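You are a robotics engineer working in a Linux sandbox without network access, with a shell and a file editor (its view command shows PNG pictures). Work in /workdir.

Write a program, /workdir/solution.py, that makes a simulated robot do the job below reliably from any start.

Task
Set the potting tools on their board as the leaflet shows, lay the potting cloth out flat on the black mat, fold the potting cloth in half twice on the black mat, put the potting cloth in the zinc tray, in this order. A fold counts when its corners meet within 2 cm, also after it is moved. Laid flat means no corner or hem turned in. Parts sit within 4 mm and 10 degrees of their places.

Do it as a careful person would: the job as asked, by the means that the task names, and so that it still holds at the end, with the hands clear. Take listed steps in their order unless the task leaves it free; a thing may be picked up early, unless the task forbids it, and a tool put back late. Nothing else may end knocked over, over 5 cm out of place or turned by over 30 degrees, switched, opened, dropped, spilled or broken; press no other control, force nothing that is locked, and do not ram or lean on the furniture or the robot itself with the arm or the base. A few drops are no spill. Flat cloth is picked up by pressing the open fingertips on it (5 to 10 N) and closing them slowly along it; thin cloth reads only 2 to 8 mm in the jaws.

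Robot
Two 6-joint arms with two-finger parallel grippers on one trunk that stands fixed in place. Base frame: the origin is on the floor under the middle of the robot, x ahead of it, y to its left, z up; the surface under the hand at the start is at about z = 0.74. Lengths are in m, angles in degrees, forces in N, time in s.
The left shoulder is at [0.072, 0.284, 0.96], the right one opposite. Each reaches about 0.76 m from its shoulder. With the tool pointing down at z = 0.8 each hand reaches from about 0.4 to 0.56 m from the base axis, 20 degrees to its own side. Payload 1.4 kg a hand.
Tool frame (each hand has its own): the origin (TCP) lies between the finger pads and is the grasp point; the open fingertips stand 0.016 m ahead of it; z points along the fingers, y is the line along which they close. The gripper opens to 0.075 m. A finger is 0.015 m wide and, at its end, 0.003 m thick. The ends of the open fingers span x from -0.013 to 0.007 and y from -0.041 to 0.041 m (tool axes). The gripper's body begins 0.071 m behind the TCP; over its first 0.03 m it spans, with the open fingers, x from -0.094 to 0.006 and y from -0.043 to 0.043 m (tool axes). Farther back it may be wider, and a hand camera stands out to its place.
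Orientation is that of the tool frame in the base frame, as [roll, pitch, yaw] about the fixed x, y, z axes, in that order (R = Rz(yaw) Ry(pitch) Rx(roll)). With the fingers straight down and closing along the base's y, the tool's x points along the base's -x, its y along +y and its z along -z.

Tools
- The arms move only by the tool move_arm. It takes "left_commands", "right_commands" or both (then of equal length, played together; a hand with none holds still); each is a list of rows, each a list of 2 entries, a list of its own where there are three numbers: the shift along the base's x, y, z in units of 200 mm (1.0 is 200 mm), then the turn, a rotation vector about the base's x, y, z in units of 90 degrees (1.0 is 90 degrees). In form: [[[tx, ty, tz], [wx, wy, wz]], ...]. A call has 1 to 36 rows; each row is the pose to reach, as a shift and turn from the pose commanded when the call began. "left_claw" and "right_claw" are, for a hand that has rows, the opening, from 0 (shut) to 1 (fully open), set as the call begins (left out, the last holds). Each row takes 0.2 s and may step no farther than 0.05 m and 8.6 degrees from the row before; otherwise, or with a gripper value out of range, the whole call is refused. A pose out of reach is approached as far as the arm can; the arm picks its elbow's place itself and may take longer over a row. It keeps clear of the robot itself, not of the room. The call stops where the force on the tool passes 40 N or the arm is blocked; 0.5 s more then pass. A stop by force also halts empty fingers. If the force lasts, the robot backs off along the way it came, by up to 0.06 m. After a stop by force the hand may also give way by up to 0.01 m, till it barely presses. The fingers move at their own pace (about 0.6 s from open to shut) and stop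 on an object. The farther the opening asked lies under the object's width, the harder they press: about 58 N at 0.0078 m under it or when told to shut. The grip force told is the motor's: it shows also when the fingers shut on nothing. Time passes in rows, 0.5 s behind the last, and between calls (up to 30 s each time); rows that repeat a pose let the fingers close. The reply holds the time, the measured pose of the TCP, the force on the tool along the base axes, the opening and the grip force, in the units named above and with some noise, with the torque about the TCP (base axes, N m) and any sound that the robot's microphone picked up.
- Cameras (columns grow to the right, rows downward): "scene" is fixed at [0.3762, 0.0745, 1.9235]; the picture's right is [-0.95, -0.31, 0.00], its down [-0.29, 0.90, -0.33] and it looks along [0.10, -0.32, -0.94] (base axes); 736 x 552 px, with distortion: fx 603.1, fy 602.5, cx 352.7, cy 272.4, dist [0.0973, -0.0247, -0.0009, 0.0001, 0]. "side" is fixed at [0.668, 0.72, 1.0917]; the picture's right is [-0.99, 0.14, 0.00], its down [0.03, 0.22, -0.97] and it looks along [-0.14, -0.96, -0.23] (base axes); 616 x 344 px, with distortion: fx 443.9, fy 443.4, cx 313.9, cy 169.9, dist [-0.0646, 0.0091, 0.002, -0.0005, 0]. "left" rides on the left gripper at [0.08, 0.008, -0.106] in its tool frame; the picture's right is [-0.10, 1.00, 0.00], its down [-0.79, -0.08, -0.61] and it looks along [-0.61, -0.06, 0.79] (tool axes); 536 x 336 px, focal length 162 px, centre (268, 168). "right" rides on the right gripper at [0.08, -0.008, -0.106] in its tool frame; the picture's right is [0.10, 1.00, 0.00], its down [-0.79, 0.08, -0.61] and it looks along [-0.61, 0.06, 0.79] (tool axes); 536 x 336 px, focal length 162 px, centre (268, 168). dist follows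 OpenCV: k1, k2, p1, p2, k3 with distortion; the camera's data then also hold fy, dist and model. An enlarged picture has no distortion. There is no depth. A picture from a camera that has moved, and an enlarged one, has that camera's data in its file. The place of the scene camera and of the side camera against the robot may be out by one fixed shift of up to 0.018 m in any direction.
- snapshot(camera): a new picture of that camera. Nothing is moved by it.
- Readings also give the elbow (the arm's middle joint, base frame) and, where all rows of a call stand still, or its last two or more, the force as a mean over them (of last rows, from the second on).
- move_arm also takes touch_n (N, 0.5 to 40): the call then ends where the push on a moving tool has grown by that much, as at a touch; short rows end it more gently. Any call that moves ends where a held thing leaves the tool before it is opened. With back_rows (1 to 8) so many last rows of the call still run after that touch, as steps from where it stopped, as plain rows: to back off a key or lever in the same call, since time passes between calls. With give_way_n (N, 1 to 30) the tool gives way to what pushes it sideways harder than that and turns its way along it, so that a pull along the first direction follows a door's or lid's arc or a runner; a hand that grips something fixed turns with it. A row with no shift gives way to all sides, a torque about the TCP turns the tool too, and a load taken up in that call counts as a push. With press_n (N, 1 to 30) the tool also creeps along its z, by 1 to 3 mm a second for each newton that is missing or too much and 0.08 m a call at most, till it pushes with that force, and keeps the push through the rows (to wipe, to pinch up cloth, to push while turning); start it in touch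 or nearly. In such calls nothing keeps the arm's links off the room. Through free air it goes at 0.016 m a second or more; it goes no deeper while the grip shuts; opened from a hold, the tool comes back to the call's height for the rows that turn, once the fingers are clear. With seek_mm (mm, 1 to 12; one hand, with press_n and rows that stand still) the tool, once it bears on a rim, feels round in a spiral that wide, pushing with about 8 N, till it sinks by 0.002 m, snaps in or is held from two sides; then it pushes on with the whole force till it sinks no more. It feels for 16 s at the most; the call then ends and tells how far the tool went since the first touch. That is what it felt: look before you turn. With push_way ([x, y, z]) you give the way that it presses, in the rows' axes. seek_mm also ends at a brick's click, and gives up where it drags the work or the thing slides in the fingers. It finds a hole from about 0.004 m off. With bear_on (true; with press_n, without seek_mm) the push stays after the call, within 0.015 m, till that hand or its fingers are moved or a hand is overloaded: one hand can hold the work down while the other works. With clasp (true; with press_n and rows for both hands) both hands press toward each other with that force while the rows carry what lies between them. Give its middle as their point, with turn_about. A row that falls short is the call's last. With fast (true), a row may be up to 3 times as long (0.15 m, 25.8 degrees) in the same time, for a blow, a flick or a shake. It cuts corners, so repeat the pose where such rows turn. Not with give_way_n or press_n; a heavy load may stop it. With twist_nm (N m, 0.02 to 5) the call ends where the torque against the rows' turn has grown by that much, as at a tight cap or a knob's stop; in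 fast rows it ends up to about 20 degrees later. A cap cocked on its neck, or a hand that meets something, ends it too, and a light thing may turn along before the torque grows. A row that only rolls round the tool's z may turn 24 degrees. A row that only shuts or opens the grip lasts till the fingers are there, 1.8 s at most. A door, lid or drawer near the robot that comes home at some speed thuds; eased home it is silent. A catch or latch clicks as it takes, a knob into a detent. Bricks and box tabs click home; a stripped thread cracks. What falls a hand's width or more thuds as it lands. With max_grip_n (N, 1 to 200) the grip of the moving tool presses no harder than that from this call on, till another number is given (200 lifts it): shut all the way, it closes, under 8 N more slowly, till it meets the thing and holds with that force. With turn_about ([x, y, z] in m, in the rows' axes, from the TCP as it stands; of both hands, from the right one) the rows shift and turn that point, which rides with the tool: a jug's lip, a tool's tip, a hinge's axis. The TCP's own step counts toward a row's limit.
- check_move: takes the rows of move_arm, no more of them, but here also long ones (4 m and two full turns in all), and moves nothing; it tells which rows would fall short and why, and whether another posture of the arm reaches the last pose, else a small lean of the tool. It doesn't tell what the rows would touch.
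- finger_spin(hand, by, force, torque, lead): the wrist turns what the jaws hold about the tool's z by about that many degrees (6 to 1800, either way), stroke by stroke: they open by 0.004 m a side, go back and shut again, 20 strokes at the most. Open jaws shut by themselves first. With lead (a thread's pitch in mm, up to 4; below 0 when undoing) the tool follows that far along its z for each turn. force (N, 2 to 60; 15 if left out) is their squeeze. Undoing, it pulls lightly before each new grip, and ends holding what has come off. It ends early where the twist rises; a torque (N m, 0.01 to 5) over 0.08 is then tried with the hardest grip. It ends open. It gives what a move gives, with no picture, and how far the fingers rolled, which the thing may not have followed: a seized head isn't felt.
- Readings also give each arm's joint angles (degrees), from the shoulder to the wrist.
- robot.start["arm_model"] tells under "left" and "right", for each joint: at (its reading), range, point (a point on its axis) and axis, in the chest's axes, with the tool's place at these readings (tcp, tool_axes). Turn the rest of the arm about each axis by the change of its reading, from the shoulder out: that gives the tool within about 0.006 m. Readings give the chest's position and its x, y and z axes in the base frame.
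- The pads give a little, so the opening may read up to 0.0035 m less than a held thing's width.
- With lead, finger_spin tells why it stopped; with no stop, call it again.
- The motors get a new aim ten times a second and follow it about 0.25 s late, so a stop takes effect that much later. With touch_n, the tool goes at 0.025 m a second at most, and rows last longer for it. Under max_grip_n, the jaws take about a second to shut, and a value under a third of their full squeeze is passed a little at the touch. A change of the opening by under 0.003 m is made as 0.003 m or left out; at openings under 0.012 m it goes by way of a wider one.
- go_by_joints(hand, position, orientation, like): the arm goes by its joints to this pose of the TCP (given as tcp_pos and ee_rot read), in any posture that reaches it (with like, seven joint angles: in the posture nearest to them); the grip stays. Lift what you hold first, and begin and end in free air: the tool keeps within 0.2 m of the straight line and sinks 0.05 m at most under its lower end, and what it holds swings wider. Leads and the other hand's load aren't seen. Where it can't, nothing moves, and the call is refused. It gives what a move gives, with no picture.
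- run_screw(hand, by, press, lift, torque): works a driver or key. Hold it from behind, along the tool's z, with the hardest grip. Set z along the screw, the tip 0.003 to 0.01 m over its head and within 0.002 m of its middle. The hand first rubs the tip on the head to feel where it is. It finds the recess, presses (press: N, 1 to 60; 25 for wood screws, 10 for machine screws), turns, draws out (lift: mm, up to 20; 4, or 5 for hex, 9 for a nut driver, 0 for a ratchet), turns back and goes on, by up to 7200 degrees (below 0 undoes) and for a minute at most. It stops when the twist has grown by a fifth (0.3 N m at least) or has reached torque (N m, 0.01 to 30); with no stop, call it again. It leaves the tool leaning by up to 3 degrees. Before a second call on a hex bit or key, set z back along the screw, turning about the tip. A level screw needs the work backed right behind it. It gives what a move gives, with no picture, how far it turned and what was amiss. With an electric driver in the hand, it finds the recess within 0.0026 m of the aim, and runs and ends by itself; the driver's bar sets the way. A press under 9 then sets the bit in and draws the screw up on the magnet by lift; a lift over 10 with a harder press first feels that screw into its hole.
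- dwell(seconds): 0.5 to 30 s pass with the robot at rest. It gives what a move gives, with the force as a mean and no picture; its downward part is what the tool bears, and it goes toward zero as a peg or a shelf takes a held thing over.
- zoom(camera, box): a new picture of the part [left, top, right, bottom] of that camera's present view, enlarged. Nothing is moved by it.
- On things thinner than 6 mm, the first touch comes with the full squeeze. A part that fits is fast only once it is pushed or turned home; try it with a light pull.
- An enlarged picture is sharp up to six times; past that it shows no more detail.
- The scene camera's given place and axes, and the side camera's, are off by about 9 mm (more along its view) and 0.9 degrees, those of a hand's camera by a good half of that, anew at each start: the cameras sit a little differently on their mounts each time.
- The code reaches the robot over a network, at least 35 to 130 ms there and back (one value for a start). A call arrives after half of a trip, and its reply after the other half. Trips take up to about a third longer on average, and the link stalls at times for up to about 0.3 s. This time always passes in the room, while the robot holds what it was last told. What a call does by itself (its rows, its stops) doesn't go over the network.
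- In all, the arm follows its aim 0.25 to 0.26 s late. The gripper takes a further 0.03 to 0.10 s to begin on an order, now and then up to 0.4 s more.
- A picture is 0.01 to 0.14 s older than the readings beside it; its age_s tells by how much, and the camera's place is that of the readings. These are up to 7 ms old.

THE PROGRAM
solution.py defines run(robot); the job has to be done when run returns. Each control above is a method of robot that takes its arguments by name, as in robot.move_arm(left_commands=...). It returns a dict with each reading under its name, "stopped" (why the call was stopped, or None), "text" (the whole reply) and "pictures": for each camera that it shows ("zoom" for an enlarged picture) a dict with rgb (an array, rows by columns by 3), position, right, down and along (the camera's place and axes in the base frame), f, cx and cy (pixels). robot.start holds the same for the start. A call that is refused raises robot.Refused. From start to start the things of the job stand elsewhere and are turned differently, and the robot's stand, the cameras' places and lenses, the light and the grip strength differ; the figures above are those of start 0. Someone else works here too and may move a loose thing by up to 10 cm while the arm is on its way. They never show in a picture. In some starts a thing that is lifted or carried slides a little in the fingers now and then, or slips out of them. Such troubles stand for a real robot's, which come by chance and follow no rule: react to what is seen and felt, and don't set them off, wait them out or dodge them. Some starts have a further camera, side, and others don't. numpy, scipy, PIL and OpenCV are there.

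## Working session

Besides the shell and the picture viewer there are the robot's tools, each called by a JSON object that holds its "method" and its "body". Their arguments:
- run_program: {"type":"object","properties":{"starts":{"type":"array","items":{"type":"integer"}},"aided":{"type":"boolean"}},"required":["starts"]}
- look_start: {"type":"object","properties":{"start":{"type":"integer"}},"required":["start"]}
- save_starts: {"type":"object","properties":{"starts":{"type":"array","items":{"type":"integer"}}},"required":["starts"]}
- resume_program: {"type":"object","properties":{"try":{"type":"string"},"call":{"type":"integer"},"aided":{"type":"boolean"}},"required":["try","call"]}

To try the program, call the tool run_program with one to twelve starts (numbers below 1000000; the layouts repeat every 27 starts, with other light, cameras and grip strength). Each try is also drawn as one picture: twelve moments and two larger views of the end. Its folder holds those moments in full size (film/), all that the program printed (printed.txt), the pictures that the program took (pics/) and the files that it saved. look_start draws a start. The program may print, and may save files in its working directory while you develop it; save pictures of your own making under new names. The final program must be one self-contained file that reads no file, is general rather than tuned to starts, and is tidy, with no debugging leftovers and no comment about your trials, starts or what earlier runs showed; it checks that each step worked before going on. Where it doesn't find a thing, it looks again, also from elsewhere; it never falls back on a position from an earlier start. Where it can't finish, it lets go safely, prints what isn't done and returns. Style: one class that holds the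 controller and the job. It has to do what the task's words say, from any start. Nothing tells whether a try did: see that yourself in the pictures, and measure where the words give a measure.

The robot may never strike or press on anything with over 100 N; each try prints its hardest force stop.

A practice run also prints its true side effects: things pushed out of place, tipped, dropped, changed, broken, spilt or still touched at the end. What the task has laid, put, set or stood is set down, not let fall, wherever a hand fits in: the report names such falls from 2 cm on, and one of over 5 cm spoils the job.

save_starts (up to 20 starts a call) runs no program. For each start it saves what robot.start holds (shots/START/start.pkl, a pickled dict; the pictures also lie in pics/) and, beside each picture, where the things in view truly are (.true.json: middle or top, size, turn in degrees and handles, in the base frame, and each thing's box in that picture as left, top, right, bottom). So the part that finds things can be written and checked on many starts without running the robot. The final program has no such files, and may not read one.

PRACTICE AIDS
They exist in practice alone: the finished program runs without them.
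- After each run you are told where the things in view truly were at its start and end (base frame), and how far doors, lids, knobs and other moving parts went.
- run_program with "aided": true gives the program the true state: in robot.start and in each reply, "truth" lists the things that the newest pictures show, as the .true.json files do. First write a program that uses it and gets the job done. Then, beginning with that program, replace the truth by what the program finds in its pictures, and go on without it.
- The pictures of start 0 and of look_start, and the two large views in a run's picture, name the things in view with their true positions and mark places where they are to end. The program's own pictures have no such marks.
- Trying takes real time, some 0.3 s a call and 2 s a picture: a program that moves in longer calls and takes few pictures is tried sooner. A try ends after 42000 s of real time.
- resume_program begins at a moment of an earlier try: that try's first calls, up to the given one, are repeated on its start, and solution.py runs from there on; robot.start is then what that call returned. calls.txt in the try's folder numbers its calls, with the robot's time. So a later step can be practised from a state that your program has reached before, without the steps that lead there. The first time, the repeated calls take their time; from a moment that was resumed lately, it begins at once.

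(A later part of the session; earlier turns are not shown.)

View /workdir/tmp/m.png

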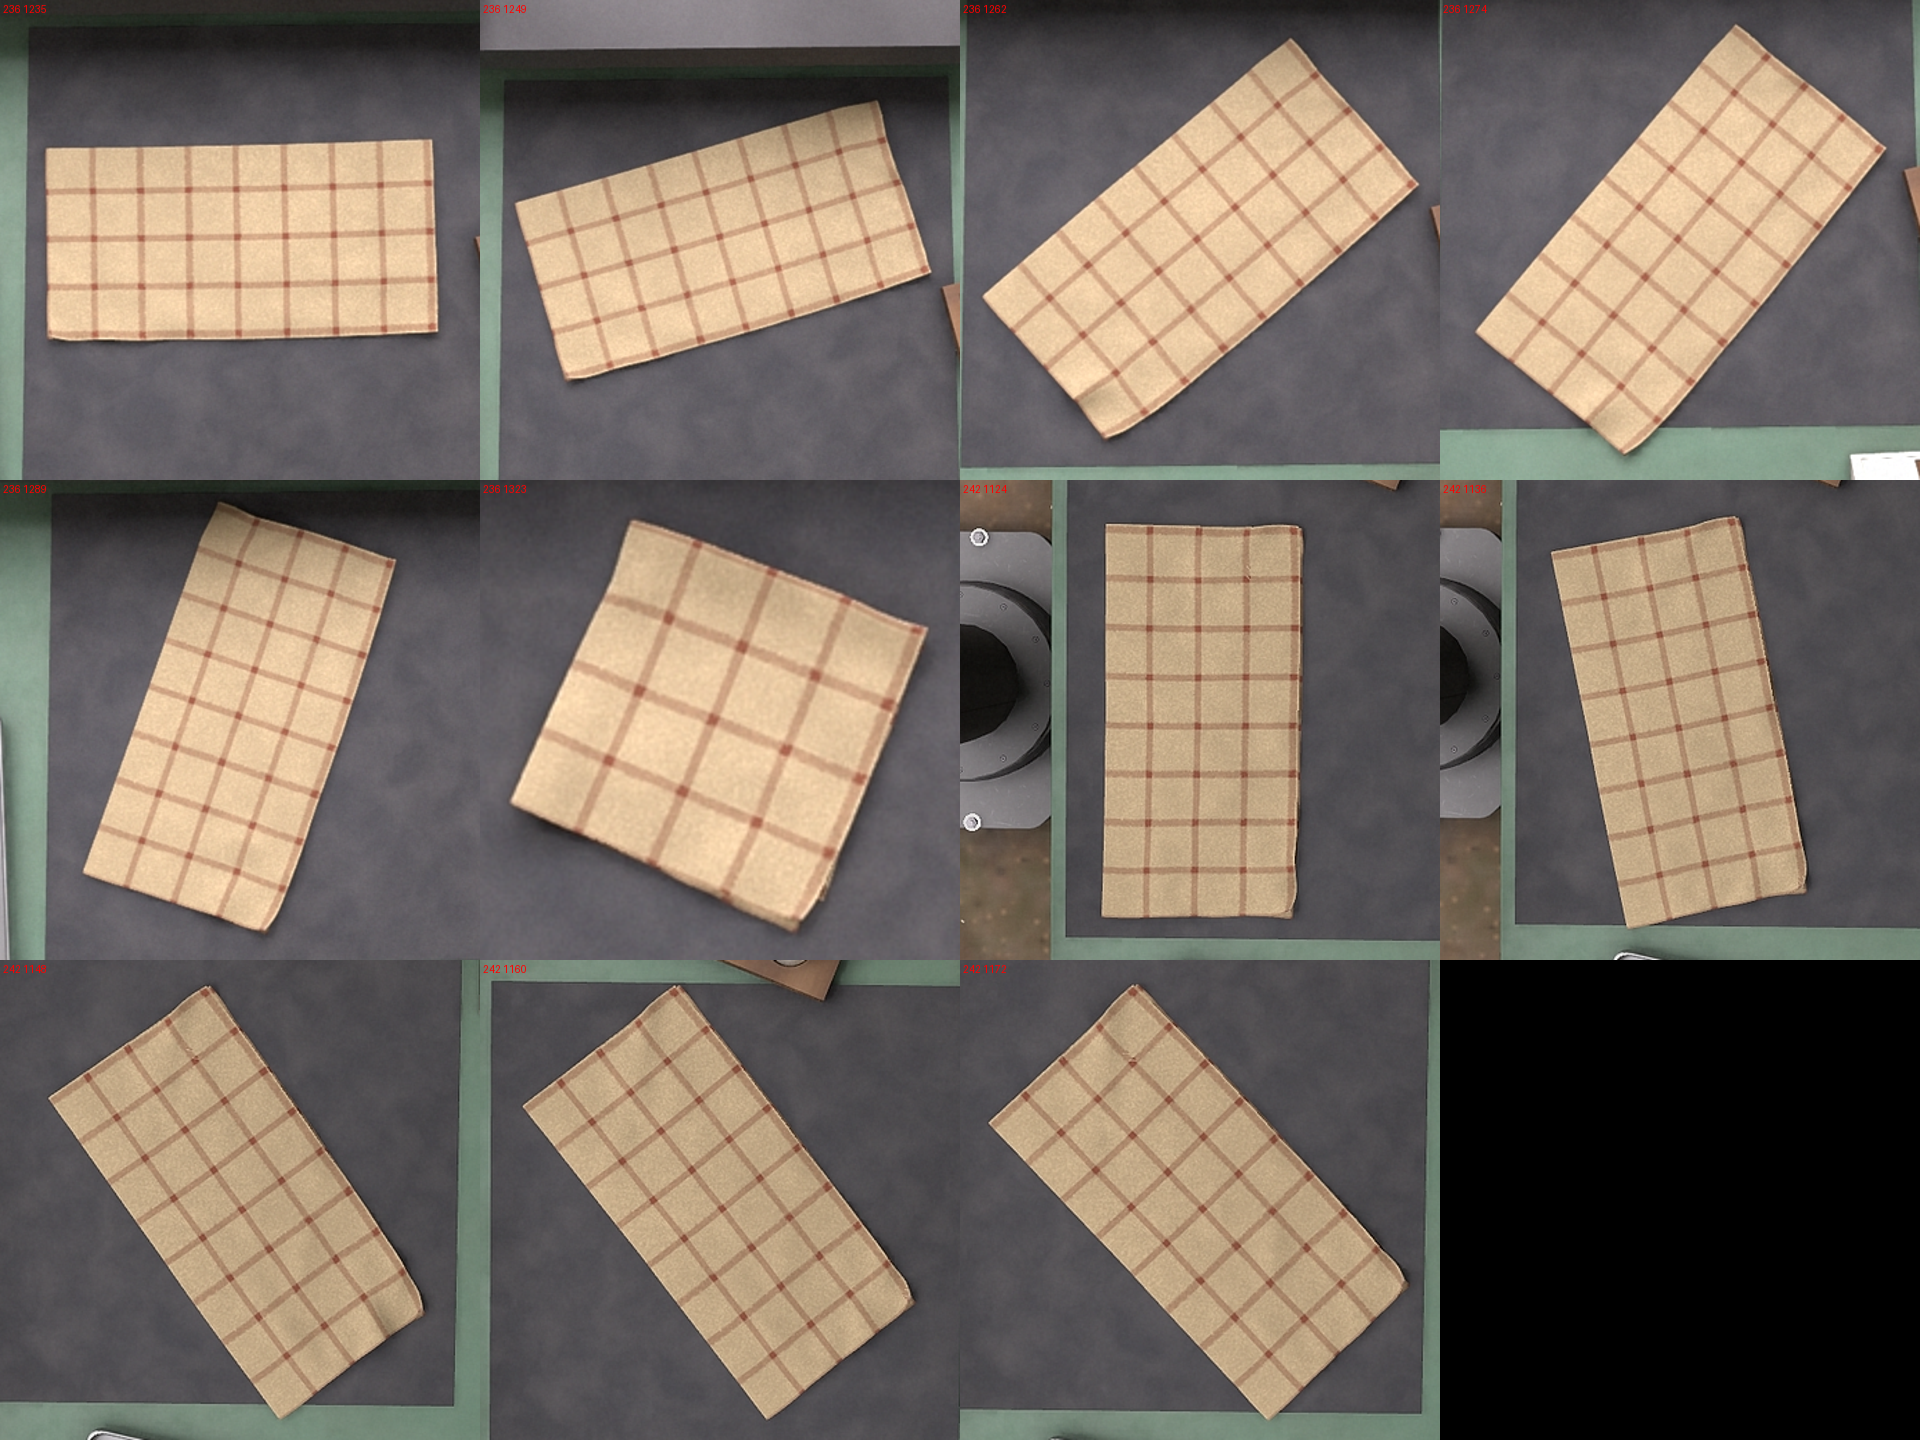

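```bash
cd /workdir && cat > t185.py <<'E'
import glob,json
from PIL import Image,ImageDraw
ds=sorted(glob.glob('runs/101*')+glob.glob('runs/098*'));ims=[]
for d in ds:
    if 'job is done' not in open(d+'/printed.txt').read(): continue
    fs=dict((int(f.split('/')[-1].split('_')[0]),f) for f in glob.glob(d+'/pics/*zoom.png'))
    ks=[k for k in fs if all(k+i in fs for i in range(4)) and k-1 not in fs and k+4 not in fs];k=max(ks);print(d,sorted(ks)[-3:])
    for i in range(4):
        p=Image.open(fs[k+i]).convert('RGB').resize((245,154));ImageDraw.Draw(p).text((3,3),d[-3:]+' %d'%(k+i),fill=(255,255,0));ims.append(p)
im=Image.new('RGB',(245*8+20,156*((len(ims)+7)//8)))
for i,p in enumerate(ims): im.paste(p,(245*(i%8)+20*(i%8>3),156*(i//8)))
im.save('tmp/m.png')
E
python t185.py; cat tmp/c93.py | head -20
```

```text
runs/098_start225 [885]
runs/098_start227 [960]
runs/098_start228 [274, 1129]
runs/098_start229 [873]
runs/098_start230 [1068]
runs/098_start231 [895]
runs/098_start232 [1281]
runs/098_start233 [389, 782, 1689]
runs/098_start234 [860]
runs/098_start235 [833]
runs/101_start236 [1207]
runs/101_start237 [1022]
runs/101_start238 [725]
runs/101_start239 [920]
runs/101_start240 [893]
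runs/101_start241 [743]
runs/101_start242 [1098]
runs/101_start243 [1230]
runs/101_start244 [1167]
runs/101_start245 [826]
runs/101_start246 [712]
runs/101_start247 [985]
import numpy as np
C={212:[[0.45, -0.261, 0.745], [0.448, -0.262, 0.751], [0.452, -0.254, 0.75], [0.446, -0.255, 0.747]],
213:[[0.358, -0.208, 0.745], [0.363, -0.214, 0.749], [0.36, -0.205, 0.746], [0.363, -0.204, 0.746]],
214:[[0.563, -0.061, 0.745], [0.569, -0.058, 0.747], [0.57, -0.06, 0.749], [0.561, -0.066, 0.749]],
215:[[0.409, -0.319, 0.745], [0.413, -0.32, 0.749], [0.413, -0.318, 0.748], [0.413, -0.316, 0.746]],
217:[[0.468, -0.231, 0.745], [0.475, -0.226, 0.745], [0.475, -0.229, 0.747], [0.474, -0.232, 0.749]],
218:[[0.48, -0.133, 0.748], [0.491, -0.135, 0.749], [0.48, -0.141, 0.754], [0.478, -0.14, 0.747]],
219:[[0.426, -0.133, 0.747], [0.435, -0.123, 0.747], [0.432, -0.122, 0.748], [0.431, -0.132, 0.751]],
220:[[0.58, -0.122, 0.749], [0.575, -0.125, 0.747], [0.577, -0.133, 0.758], [0.586, -0.13, 0.749]],
221:[[0.491, -0.221, 0.75], [0.489, -0.226, 0.747], [0.482, -0.231, 0.751], [0.502, -0.225, 0.756]],
223:[[0.41, -0.198, 0.745], [0.416, -0.19, 0.749], [0.415, -0.191, 0.751], [0.413, -0.194, 0.752]]}
for k,c in C.items():
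    c=np.array(c);print(k,round(np.linalg.norm(c[:,None]-c,axis=2).max()*1e3,1))
```

View /workdir/tmp/m.png

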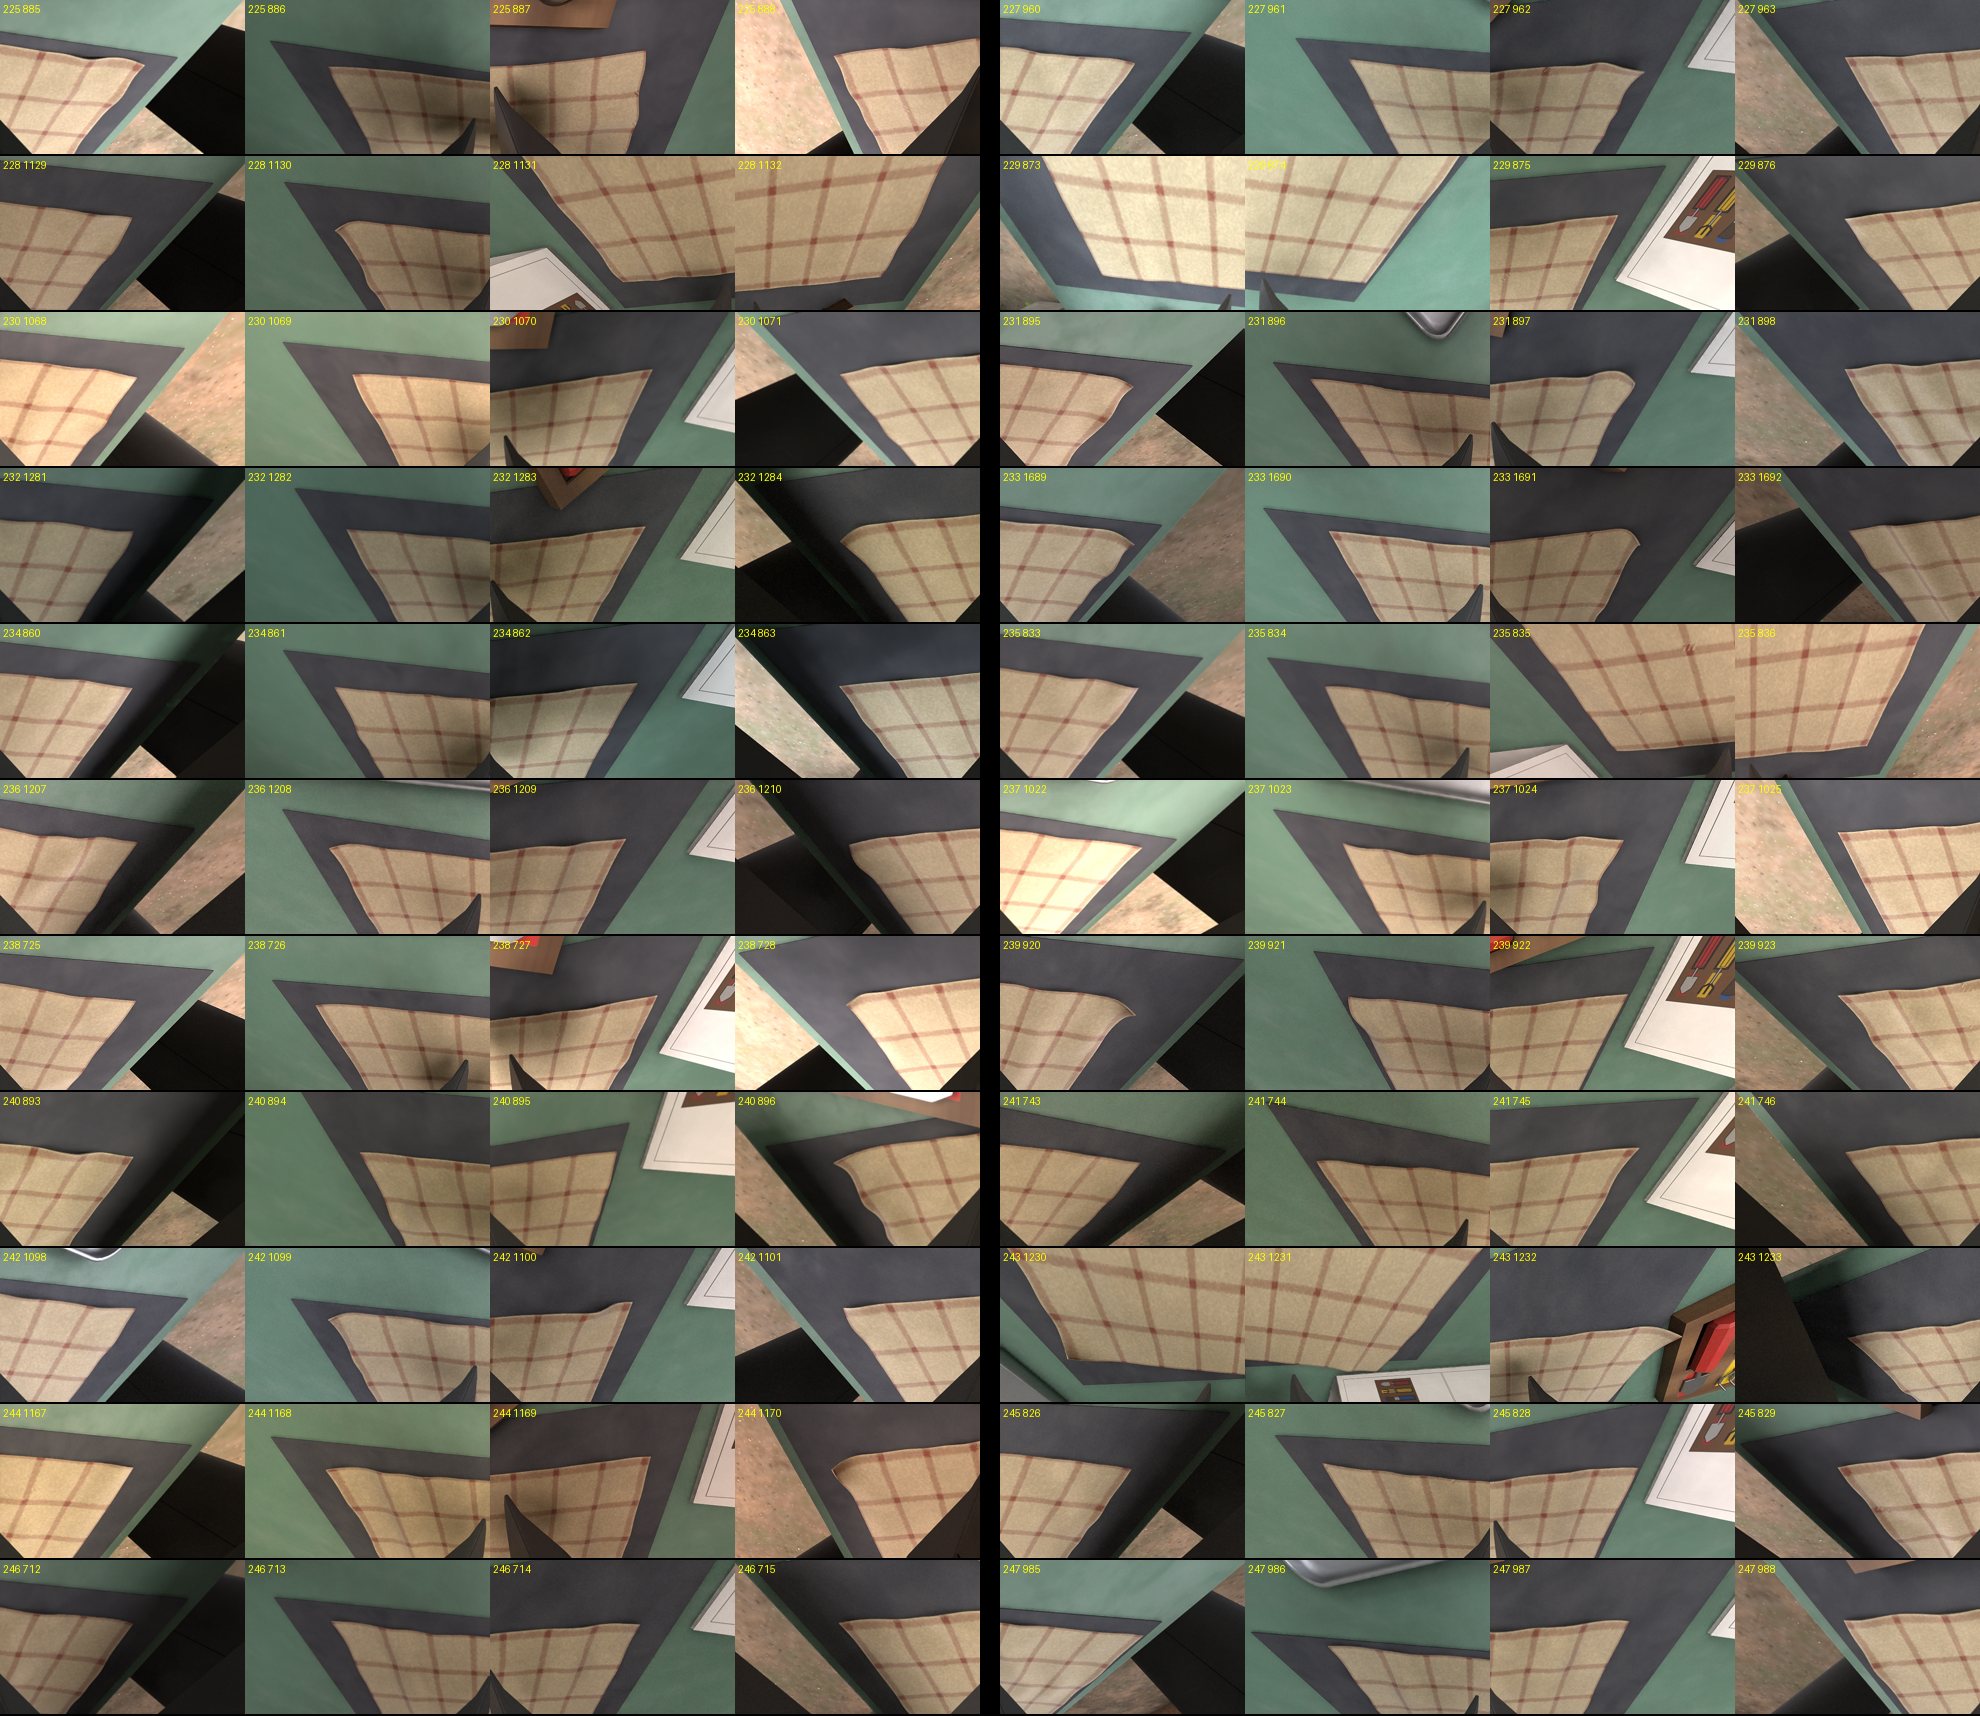

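```bash
cd /workdir && grep -n '# DEV$' src/q_fold.py | cut -c1-260; for d in runs/092* runs/091* runs/090*; do echo $d; grep -h -i "rises\|FOLD" $d/dev.txt 2>/dev/null | cut -c1-170 | tail -5; done 2>/dev/null | head -90; grep -n "def look_at_cloth" -A22 src/p_cloth.py; grep -ln "first_folds\|plan_folds" t1*.py
```

```text
60:            place.parts = (grip.cost, place.cost, effort)  # DEV
85:        dev_near(self, near, None, corners[k])  # DEV
95:        dev_rises(self, corners, rises)  # DEV
148:            dev_strip(self, view, strip, flaw, here, best)  # DEV
167:        log('   ridge', hand, self.gap(hand))  # DEV
206:                dev_place(self, place)  # DEV
218:        dev_ridge(self, None, place, None)  # DEV
223:        dev_laid(self)  # DEV
241:            dev_stage(self, 'flat')  # DEV
251:        dev_stage(self, 'fold1', closed)  # DEV
256:            dev_stage(self, 'strip', strip.facing)  # DEV
271:            dev_packet(self, packet.view, packet, swing)  # DEV
305:                log('   tow stuck')  # DEV
312:            log('   tow grip', self.gap(hand), np.round((self.tip(hand) - apply(T, FINGERTIP)) * 1e3, 1)); dev_scoop(self, hand)  # DEV
326:        log('   tow', plan.cost, plan.cost < 50 and (plan.hand, plan.run), 'size', packet.sides)  # DEV
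340:        dev_laid(self)  # DEV
354:            dev_tray(self, packet, margin)  # DEV
366:        dev_stage(self, 'fold2', creases)  # DEV
367:        if dev_redo(self): return False  # DEV
runs/092_start200
   rises [ 2. 17. -3.  6.] False [0.21 0.58 0.59 0.21]
   fold: grip 88 mid [0.458 0.086] way -1 [0.  0.8 9.2]
CHECKPOINT fold1 call 846 clock 1379.7
   fold: grip 87 mid [0.374 0.03 ] way 177 [ 0.4 -0.3  7. ]
CHECKPOINT fold2 call 936 clock 1552.1
runs/092_start201
   rises [-6.  7.  2. -3.] False [0.24 0.61 0.65 0.27]
   fold: grip 85 mid [0.404 0.082] way 175 [0.  0.1 8.9]
CHECKPOINT fold1 call 1368 clock 2206.3
   fold: grip 69 mid [0.39  0.096] way 159 [ 0.4 -0.1  5.9]
CHECKPOINT fold2 call 1458 clock 2381.9
runs/092_start202
   rises [ 4.  5. -3.  1.] False [0.22 0.6  0.58 0.22]
   fold: grip 92 mid [ 0.354 -0.015] way -177 [0.  0.1 8.3]
CHECKPOINT fold1 call 1549 clock 2607.4
   fold: grip 53 mid [0.382 0.041] way 143 [0.4 0.4 8.4]
CHECKPOINT fold2 call 1641 clock 2779.9
runs/092_start203
   rises [-1.  2.  4. 11.] False [0.3  0.67 0.67 0.29]
   fold: grip 90 mid [ 0.393 -0.063] way -179 [0.  0.1 8.4]
CHECKPOINT fold1 call 865 clock 1427.2
   fold: grip 66 mid [ 0.407 -0.035] way 156 [0.4 0.6 7.2]
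CHECKPOINT fold2 call 986 clock 1669.6
runs/092_start204
   rises [-1.  7.  9.  1.] False [0.29 0.67 0.66 0.28]
   fold: grip 91 mid [0.386 0.136] way -178 [0.  0.7 8.7]
CHECKPOINT fold1 call 702 clock 1105.3
   fold: grip 72 mid [0.4   0.108] way 162 [ 0.4 -0.   5.7]
CHECKPOINT fold2 call 795 clock 1289.9
runs/092_start205
UNDONE ['setting the tools on their board', 'laying out and folding the cloth and putting it in the tray'] 869.5
runs/092_start206
   rises [ 1. -6. -1.  1.] False [0.29 0.67 0.67 0.3 ]
   fold: grip 89 mid [ 0.403 -0.045] way 179 [0.  0.1 6.8]
CHECKPOINT fold1 call 760 clock 1185.6
   fold: grip 70 mid [0.389 0.039] way 160 [0.4 0.2 6.5]
CHECKPOINT fold2 call 901 clock 1448.1
runs/092_start207
   rises [19. -1. -0.  1.] False [0.21 0.59 0.59 0.22]
   fold: grip 88 mid [0.379 0.135] way 178 [0.  0.2 8.8]
CHECKPOINT fold1 call 1588 clock 2590.2
   fold: grip 68 mid [0.379 0.177] way 158 [ 0.4 -0.1  6.8]
CHECKPOINT fold2 call 1685 clock 2785.1
runs/092_start208
   rises [ 4.  1. 11.  4.] False [0.33 0.71 0.67 0.29]
   fold: grip 95 mid [0.397 0.037] way -174 [0.  0.9 8.5]
CHECKPOINT fold1 call 1224 clock 2004.1
   fold: grip 60 mid [0.411 0.093] way 150 [0.4 0.4 7.6]
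CHECKPOINT fold2 call 1335 clock 2221.4
runs/092_start209
   rises [17. -1. 15. -7.] False [0.21 0.59 0.58 0.2 ]
   fold: grip 90 mid [ 0.378 -0.06 ] way -179 [0.  1.4 8.9]
CHECKPOINT fold1 call 933 clock 1514.0
   fold: grip 68 mid [0.336 0.024] way 158 [0.4 0.  8.9]
CHECKPOINT fold2 call 1020 clock 1679.4
runs/092_start210
   rises [-6.  2. -2.  2.] False [0.26 0.64 0.64 0.27]
   fold: grip 88 mid [0.43  0.173] way 178 [0.2 0.7 7.3]
CHECKPOINT fold1 call 883 clock 1422.9
   fold: grip 69 mid [0.388 0.159] way 159 [ 0.4 -0.1  5.7]
CHECKPOINT fold2 call 969 clock 1588.8
runs/092_start211
   rises [ 3. 10.  9.  7.] False [0.3  0.67 0.68 0.3 ]
   fold: grip 89 mid [0.403 0.052] way 179 [0.  0.8 8.5]
CHECKPOINT fold1 call 967 clock 1536.9
   fold: grip 72 mid [0.403 0.094] way 162 [0.4 0.1 6.1]
CHECKPOINT fold2 call 1084 clock 1771.0
runs/091_start145
FOLD 020_fold1 share 0.507 {'01': [2, 2, 1], '23': [2, 2, -2]} top 0.751 t 1272 n 777
CHECKPOINT fold1 call 780 clock 1274.6
   fold: grip 76 mid [0.362 0.134] way 166 [ 0.4 -0.2  6.5] tilt [54, 46, 26] [39, 39, 19] open ['left'] {'01': [0, 4, 0], '23': [-1, 3, -2]}
FOLD 028_fold2 share 0.251 LAYERS s [0, -2, 0, 12] out [3, 6, 0, -2] z [4, 2, 1, 1] MAX 16 ADJ 13 top 0.763 t 1442 n 872
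CHECKPOINT fold2 call 875 clock 1443.9
runs/091_start171
FOLD 019_fold1 share 0.507 {'01': [1, -4, 1], '23': [0, 1, -2]} top 0.75 t 1287 n 806
CHECKPOINT fold1 call 809 clock 1288.7
   fold: grip 75 mid [0.401 0.094] way 165 [0.4 0.  6.1] tilt [61, 54, 34] [46, 46, 26] open ['left'] {'01': [4, 1, 1], '23': [-1, -3, -1]}
FOLD 028_fold2 share 0.263 LAYERS s [5, -4, 0, 9] out [2, -1, 0, -3] z [6, 7, 2, 1] MAX 15 ADJ 10 top 0.765 t 1478 n 915
CHECKPOINT fold2 call 918 clock 1480.0
runs/091_start173
runs/091_start174
   rises [-5. 13. -1.  4.] [1, 16, 1, 1] [0.25 0.63 0.62 0.24]
   fold: grip 91 mid [0.46  0.083] way 1 [0.  0.9 9.7] tilt [7, 7, 8] [7, 0, 0] open {} {}
FOLD 066_fold1 share 0.511 {'01': [0, -5, 2], '23': [19, 20, 0]} top 0.758 t 2537 n 1551
CHECKPOINT fold1 call 1554 clock 2539.0
   fold: grip 120 mid [0.418 0.111] way -149 [0.3 0.9 8.9] tilt [39, 39, 33] [61, 54, 36] open ['left'] {'01': [-3, -3, 2], '23': [29, -5, 0]}
runs/091_start176
   rises [-0. 25. -4.  6.] [2, 20, 1, 5] [0.3  0.68 0.66 0.29]
   fold: grip 92 mid [ 0.491 -0.077] way 2 [ 0.   1.4 10.9] tilt [7, 0, 0] [7, 0, 0] open {} {}
4:    def look_at_cloth(self, name="scene", near=None, half=0.36):
5-        """The cloth as a camera shows it round the mat or round a place, or None."""
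6-        grid = lift_to(plan_points(self.mat[:2, 3] if near is None else near, half), MAT_Z + 0.002)
7-        cam = self.zoom_on(name, grid[::len(grid) - 1, ::len(grid) - 1].reshape(-1, 3))
8-        hidden = cam.covered.astype(np.uint8)
9-        paint_hull(hidden, cam, apply(self.board, box_corners([0, 0, -0.01], [*BOARD_HALF + 0.003, 0.011])))
10-        for part in [s for parts in self.item_solids().values() for s in parts]:
11-            paint_hull(hidden, cam, apply(part.T, box_corners([0, 0, 0], part.half + part.radius * np.array([1, 1, 0]))))
12-        pixels = project(cam, grid)
13-        tones, unknown = sample(cam.tones, pixels), (sample(hidden, pixels) > 0) | ~in_view(cam, pixels)
14-        unknown[[0, -1]] = unknown[:, [0, -1]] = True
15-        x, y, _ = np.moveaxis(apply(inverse(self.table_frame()), grid), 2, 0)
16-        unknown |= (x < -MAT_HALF[0] - 0.012) | (np.abs(y) > TABLE_END) | ((x > LEAFLET_FOOT[0]) & (y > LEAFLET_FOOT[1]))
17-        on_mat = (np.abs(apply(inverse(self.mat), grid)[..., :2]) < MAT_HALF).all(2)
18-        bare = on_mat & ~unknown & (tones[..., 0] - tones[..., 1] < 0.13)
19-        if bare.sum() > 2000:
20-            tones[..., :2] -= np.median(tones[bare], 0)[:2] - 0.02
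21-        view = cloth_view(grid[0, 0, :2], tones, unknown, near)
22-        if view: view.rgb = sample(cam.rgb, pixels); view.tones = tones; view.unk = unknown  # DEV
23-        return view
24-
25-    def pinch_options(self, hand, point, along, gap, play=0.2, moves=(), height=MAT_Z, tilt=(0, 0, 0)):
26-        """Tool poses that set both fingertips on the mat, closing about along a heading, and can go on by these moves; and their costs."""
t130.py
t162.py
t163.py
```

```bash
cd /workdir && cat t163.py | head -50; grep -n "^def cloth_view" -A32 src/e_cloth_vision.py; grep -n "^def hem_corners" -A16 src/e_cloth_vision.py; grep -n "def zoom_on" -A16 src/*.py | cut -d- -f3-; cat runs/101_start242/pics/1099_zoom.json
```

```text
exec(open('t130.py').read().split('\nif __name__')[0])
def dev_rises(*a): pass
def dev_place(j,p): print('place',p.way,len(p.plans['left']))
j=ready(13,0)
C=j.best_square(rect(j.mat[:2,3],direction(heading(j.mat[:,0])),HALF_SIDE,HALF_SIDE));v=synth(j,C)
j.corner_rise=lambda c,k:.012*(k==0);j.hover_for=lambda g:0;j.cloth_shift=lambda *a:np.zeros(2);j.passable=lambda *a:True
print(j.aim_fold(v,j.first_folds(v)).cost)
56:def cloth_view(origin, tones, unknown, near=None):
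57-    """The cloth in a plan of colour tones: its mask, its outline (anticlockwise, every 2 mm) and its stripes."""
58-    smooth = cv2.GaussianBlur(tones, (0, 0), 1.0)
59-    warm = (smooth[..., 0] - smooth[..., 1] > 0.17) & (smooth[..., 0] > 0.035) & (smooth[..., 0] < 0.6) & (smooth[..., 2] > 3.45) & ~unknown
60-    warm = cv2.morphologyEx(warm.astype(np.uint8), cv2.MORPH_OPEN, np.ones((5, 5), np.uint8))
61-    contours = cv2.findContours(cv2.morphologyEx(warm, cv2.MORPH_CLOSE, np.ones((3, 3), np.uint8)), cv2.RETR_EXTERNAL,
62-                                cv2.CHAIN_APPROX_NONE)[0]
63-    contours = [c for c in contours if cv2.contourArea(c) > 0.002 / PLAN_STEP ** 2]
64-    if not contours:
65-        return None
66-    contour = max(contours, key=lambda c: cv2.contourArea(c) if near is None
67-                  else cv2.pointPolygonTest(c, ((near - origin) / PLAN_STEP).tolist(), True))
68-    mask = cv2.fillPoly(np.zeros_like(warm), [contour], 1).astype(np.float32)
69-    line = ndimage.gaussian_filter1d(contour[:, 0].astype(float), 1.5, axis=0, mode="wrap")
70-    line = line if cv2.contourArea(contour, True) > 0 else line[::-1]
71-    run = np.r_[0, np.cumsum(np.linalg.norm(np.diff(line, axis=0, append=line[:1]), axis=1))]
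72-    outline = np.stack([np.interp(np.arange(0, run[-1], 2.0), run[:-1], c, period=run[-1]) for c in line.T], 1)
73-    view = NS(origin=np.asarray(origin), mask=mask, red=smooth[..., 0].copy(), bright=smooth[..., 2].copy(),
74-              outline=origin + outline * PLAN_STEP, share=float(mask.sum()) * (PLAN_STEP / CLOTH_SIDE) ** 2,
75-              middle=origin + np.argwhere(mask).mean(0)[::-1] * PLAN_STEP,
76-              depth=cv2.distanceTransform(mask.astype(np.uint8), cv2.DIST_L2, 5) * PLAN_STEP,
77-              unknown=cv2.dilate(unknown.astype(np.float32), np.ones((9, 9), np.uint8)))
78-    view.corners = outline_corners(view)
79-    return view
80-
81-
82-def stripe_match(view, grid, along, inward, phases):
83-    """How well the stripes in grids (n x along x inward) fit those by a hem, with the cross stripes at the best of these phases."""
84-    def stripes(ticks, firsts):
85-        return np.exp(-0.5 * (((ticks - firsts[:, None] + STRIPE_PERIOD / 2) % STRIPE_PERIOD - STRIPE_PERIOD / 2) / STRIPE_WIDTH) ** 2)
86-
87-    models = (stripes(along, phases)[:, None, :, None] + stripes(inward, STRIPE_INSETS)[:, None]).reshape(-1, len(along) * len(inward)).T
88-    grid = grid.reshape(-1, len(models), 2)
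158:def hem_corners(view):
159-    """Where the lines along the four sides of a roughly oblong outline meet, anticlockwise."""
160-    P = view.outline
161-    corners = cv2.boxPoints(cv2.minAreaRect((P * 1000).astype(np.float32))) / 1000.0
162-    corners = corners[np.argsort([heading(c - view.middle) for c in corners])]
163-    for scale in (0.02, 0.012, 0.007, 0.004, 0.003):
164-        lines = []
165-        for a, b in zip(corners, np.roll(corners, -1, 0)):
166-            u = unit(b - a)
167-            along, inward = (P - a) @ u, (P - a) @ across(u)
168-            weight = (np.abs(along - norm(b - a) / 2) < norm(b - a) / 2 - 0.008) / (1 + (inward / scale) ** 2) + 1e-9
169-            slope, offset = np.polyfit(along, inward, 1, w=weight)
170-            lines.append((a + offset * across(u), u + slope * across(u)))
171-        corners = np.array([a + u * (across(v) @ (b - a)) / (across(v) @ u) for (a, u), (b, v) in zip(lines[-1:] + lines, lines)])
172-    return corners
173-
174-
src/g_arms.py:164:    def zoom_on(self, name, points):
        """An enlarged picture that holds these points."""
        pixels, size = self.pixels_of(name, np.reshape(points, (-1, 3)))
        return self.picture(name, [*np.clip(pixels.min(0), 0, size - 30), *np.clip(pixels.max(0), 30, size)])

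    def lookouts(self):
        """Takes each hand in turn to places high over the table and yields it there, for a look from elsewhere."""
        for hand in HANDS:
            for q in self.calibration_poses(hand, 3):
                self.play({hand: self.way_to(hand, q)}, still=3, free=True)
                yield hand
            self.park()

    def robot_mask(self, cam, name):
        mask = np.zeros(cam.rgb.shape[:2], np.uint8)
        paint_hull(mask, cam, box_corners(*PLATFORM))
        for hand in HANDS:
{"position": [0.5026, -0.2746, 0.9237], "right": [-0.9926, -0.1191, -0.0224], "down": [-0.1083, 0.7888, 0.605], "along": [-0.0543, 0.603, -0.7959], "f": 349.1, "cx": 577.2, "cy": 308.0, "age_s": 0.015}
```

```bash
cd /workdir && cat > t186.py <<'E'
exec(open('dev.py').read())
from multiprocessing import Pool
def planview(f,mid,half,near):
    cam=load(f);r=cam.rgb.reshape(-1,3).astype(float)
    grid=lift_to(plan_points(mid,half),MAT_Z+.002);px=project(cam,grid);develop(cam,np.ones(3));tones=sample(cam.tones,px);unk=~in_view(cam,px);unk[[0,-1]]=unk[:,[0,-1]]=True
    bare=~unk&(np.abs(tones[...,0])<.12)&(tones[...,1]>-.05)&(tones[...,2]<4.9)&(tones[...,2]>3.7)
    if bare.sum()>500: tones[...,:2]-=np.median(tones[bare],0)[:2]-.02
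    v=cloth_view(grid[0,0,:2],tones,unk,near)
    if v: v.rgb=sample(cam.rgb,px)
    return v,cam
def ground(cam):
    h,w=cam.rgb.shape[:2];d=cam.T[:3,:3]@[(w/2-cam.c[0])/cam.f[0],(h/2-cam.c[1])/cam.f[0],1] if hasattr(cam,'c') else None
    return (cam.T[:3,3]+d*(MAT_Z-cam.T[2,3])/d[2])[:2]
def centre(f):
    j=json.load(open(f[:-4]+'.json'));w,h=Image.open(f).size;d=np.array(j['along'])+np.array(j['right'])*(w/2-j['cx'])/j['f']+np.array(j['down'])*(h/2-j['cy'])/j['f'];p=np.array(j['position'])
    return (p+d*(MAT_Z-p[2])/d[2])[:2]
def one(d):
    fs=dict((int(f.split('/')[-1].split('_')[0]),f) for f in glob.glob(d+'/pics/*zoom.png'))
    ks=[k for k in fs if all(k+i in fs for i in range(4)) and k-1 not in fs and k+4 not in fs and k>600]
    if not ks: return None
    k=max(ks);f=fs[max(j for j in fs if j<k)];m=centre(f);v,_=planview(f,m,.36,m);C=hem_corners(v);out=[]
    for i in range(4):
        m=centre(fs[k+i]);j=np.linalg.norm(C-m,axis=1).argmin();near,cam=planview(fs[k+i],m,.12,m)
        if near is None: out.append(None);continue
        out.append(dict(C=C,k=j,eye=cam.T[:3,3],P=near.outline[plan_sample(near,near.unknown,near.outline[None])[0]==0],rgb=near.rgb.astype(np.uint8),origin=near.origin))
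    return d[-3:],out
if __name__=='__main__':
    with Pool(2) as p: R=[r for r in p.map(one,sorted(sum((glob.glob('runs/%s*'%n) for n in('092','093','098','101')),[]))) if r]
    pickle.dump(R,open('tmp/ears.pkl','wb'));print(len(R))
E
timeout 200 python t186.py
cat > t187.py <<'E'
exec(open('dev.py').read())
R=pickle.load(open('tmp/ears.pkl','rb'));ims=[]
for name,out in R:
    o=[]
    for e in out:
        if e is None: o.append('none');ims.append(np.zeros((150,150,3),np.uint8));continue
        C,k,P=e['C'],e['k'],e['P'];sight=lift_to(C[k],MAT_Z)-e['eye']
        hem,ou=sorted((unit(C[k]-C[k-i]) for i in(1,3)),key=lambda u:u@sight[:2])
        P=P[np.linalg.norm(P-C[k],axis=1)<.16];near=P[np.linalg.norm(P-C[k],axis=1)<.07]
        if len(near)<5: o.append('none');ims.append(np.zeros((150,150,3),np.uint8));continue
        c=near[(near@(hem+ou)).argmax()]
        a,b=np.array([-hem,ou])@(P-c).T
        m=(a>.04)&(a<.12)&(b>-.035);n=(b<-.04)&(b>-.1)&(a<.03)
        if min(m.sum(),n.sum())<5: o.append('few');ims.append(np.zeros((150,150,3),np.uint8));continue
        s1,o1=np.polyfit(a[m],b[m],1);s2,o2=np.polyfit(b[n],a[n],1);s1=np.clip(s1,-.08,.08);s2=np.clip(s2,-.08,.08)
        A,B=a-s2*b,b-s1*a;A=A-np.median(A[n]);B=B-np.median(B[m]);tip=(A<.035)&(B>-.04)&(B<.04)&(A>-.03)
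        old=B[tip].max()/max(ou@sight[:2]/-sight[2]-.4,.4)
        t=np.flatnonzero(tip)[(B-.4*A)[tip].argmax()];g=(ou-hem)@sight[:2]/-sight[2]
        o.append('%4.0f %4.0f (%3.0f %3.0f g%.1f)'%(old*1e3,(A[t]+B[t])/max(g,.8)*1e3,A[t]*1e3,B[t]*1e3,g))
    print(name,' | '.join(o))
E
python t187.py
```

```text
22
225    8    3 (  2   2 g1.3) |    3    4 (  4   0 g1.3) |   -2   -3 (  0  -4 g1.2) |   -0    2 (  7  -4 g1.2)
227    5    4 (  1   2 g1.0) |    1    1 (  1  -0 g1.3) |    4   10 ( 14   4 g1.7) |    0   -0 ( -0  -0 g1.4)
228    3   -0 (  3  -4 g1.4) |    5   11 ( 12   2 g1.3) |    6   13 (  8   2 g0.6) |   -1    3 (  4  -2 g0.5)
229   -1    5 (  5  -1 g0.3) |    4    4 (  2   2 g0.4) |    3    4 (  4   2 g1.5) |    3    1 (  4  -3 g1.6)
230    3   15 ( 19   2 g1.4) |    4    3 (  4   0 g1.3) |   -1    2 (  3  -1 g1.4) |    1    2 (  4  -2 g1.3)
231   -3    2 (  9  -7 g1.7) |    0    3 (  5   0 g1.4) |   22   17 ( 11   9 g1.1) |    2   -1 (  4  -4 g1.3)
232    5    2 (  3  -0 g1.5) |    3    2 (  4  -0 g1.5) |   -0    0 (  2  -1 g1.4) |   12   17 ( 15   6 g1.2)
233    4   12 ( 14   3 g1.5) |    3    2 (  2   1 g1.3) |   -3   16 ( 22  -2 g1.3) |    2   -0 (  2  -3 g1.4)
234   -1    2 (  5  -3 g1.2) |   -7   -4 (  1  -6 g1.2) |   -1   -0 (  1  -1 g1.6) |    1    1 (  3  -2 g1.7)
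235    4    3 (  6  -2 g1.3) |    0    7 (  9  -1 g1.2) |    1    5 (  5  -1 g0.8) |    0    8 (  6  -0 g0.4)
236   -1    1 (  4  -1 g1.6) |   -1    4 (  6  -1 g1.2) |   -2   -2 ( -1  -1 g1.4) |    8   11 ( 13   4 g1.5)
237 none |   -0   -4 ( -3  -3 g1.3) |   18   12 (  6   8 g1.2) |   -2   -1 (  1  -2 g1.4)
238    2   -2 ( -2  -1 g1.4) |    4    7 (  8   2 g1.3) |   -3   -4 ( -2  -5 g1.6) |   20   14 (  9  13 g1.5)
239    9   14 ( 13   6 g1.4) |   17    9 (  6   4 g1.2) |    2    3 (  4   1 g1.4) |   -4   -2 (  1  -4 g1.5)
240    1   -3 ( -2  -1 g1.1) |    0    2 (  3   0 g1.5) |    1   -0 (  3  -4 g1.4) |   -2    7 ( 11  -1 g1.3)
241   -1   -3 (  3  -8 g1.8) |    1    2 (  4  -1 g1.6) |    5    5 (  4   2 g1.1) |   -0    2 (  4  -0 g1.5)
242    1   -2 (  0  -3 g1.5) |    2   10 ( 11   1 g1.2) |    1   -4 ( -3  -1 g1.1) |    6    6 (  7   2 g1.4)
243   16   11 ( -1  10 g0.4) | none | none |   -9   -3 (  5 -11 g2.2)
244   -1    1 (  5  -3 g1.4) |    8    9 (  8   5 g1.4) |   -0   -0 (  2  -2 g1.1) |   13   17 ( 12   9 g1.3)
245   -4   -0 (  4  -4 g1.3) |    3    2 (  1   2 g1.5) |    1    4 (  6  -0 g1.5) |   -2    2 (  4  -2 g1.3)
246   -6    2 (  8  -5 g1.3) |   -2    1 (  3  -1 g1.4) |   -3   -1 (  2  -4 g1.3) |    4    2 (  1   3 g1.5)
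247   -2   -1 (  1  -3 g2.0) |    2    2 (  3   1 g1.5) |    5    2 (  2   1 g1.2) |   -5    0 (  9  -9 g1.6)
```

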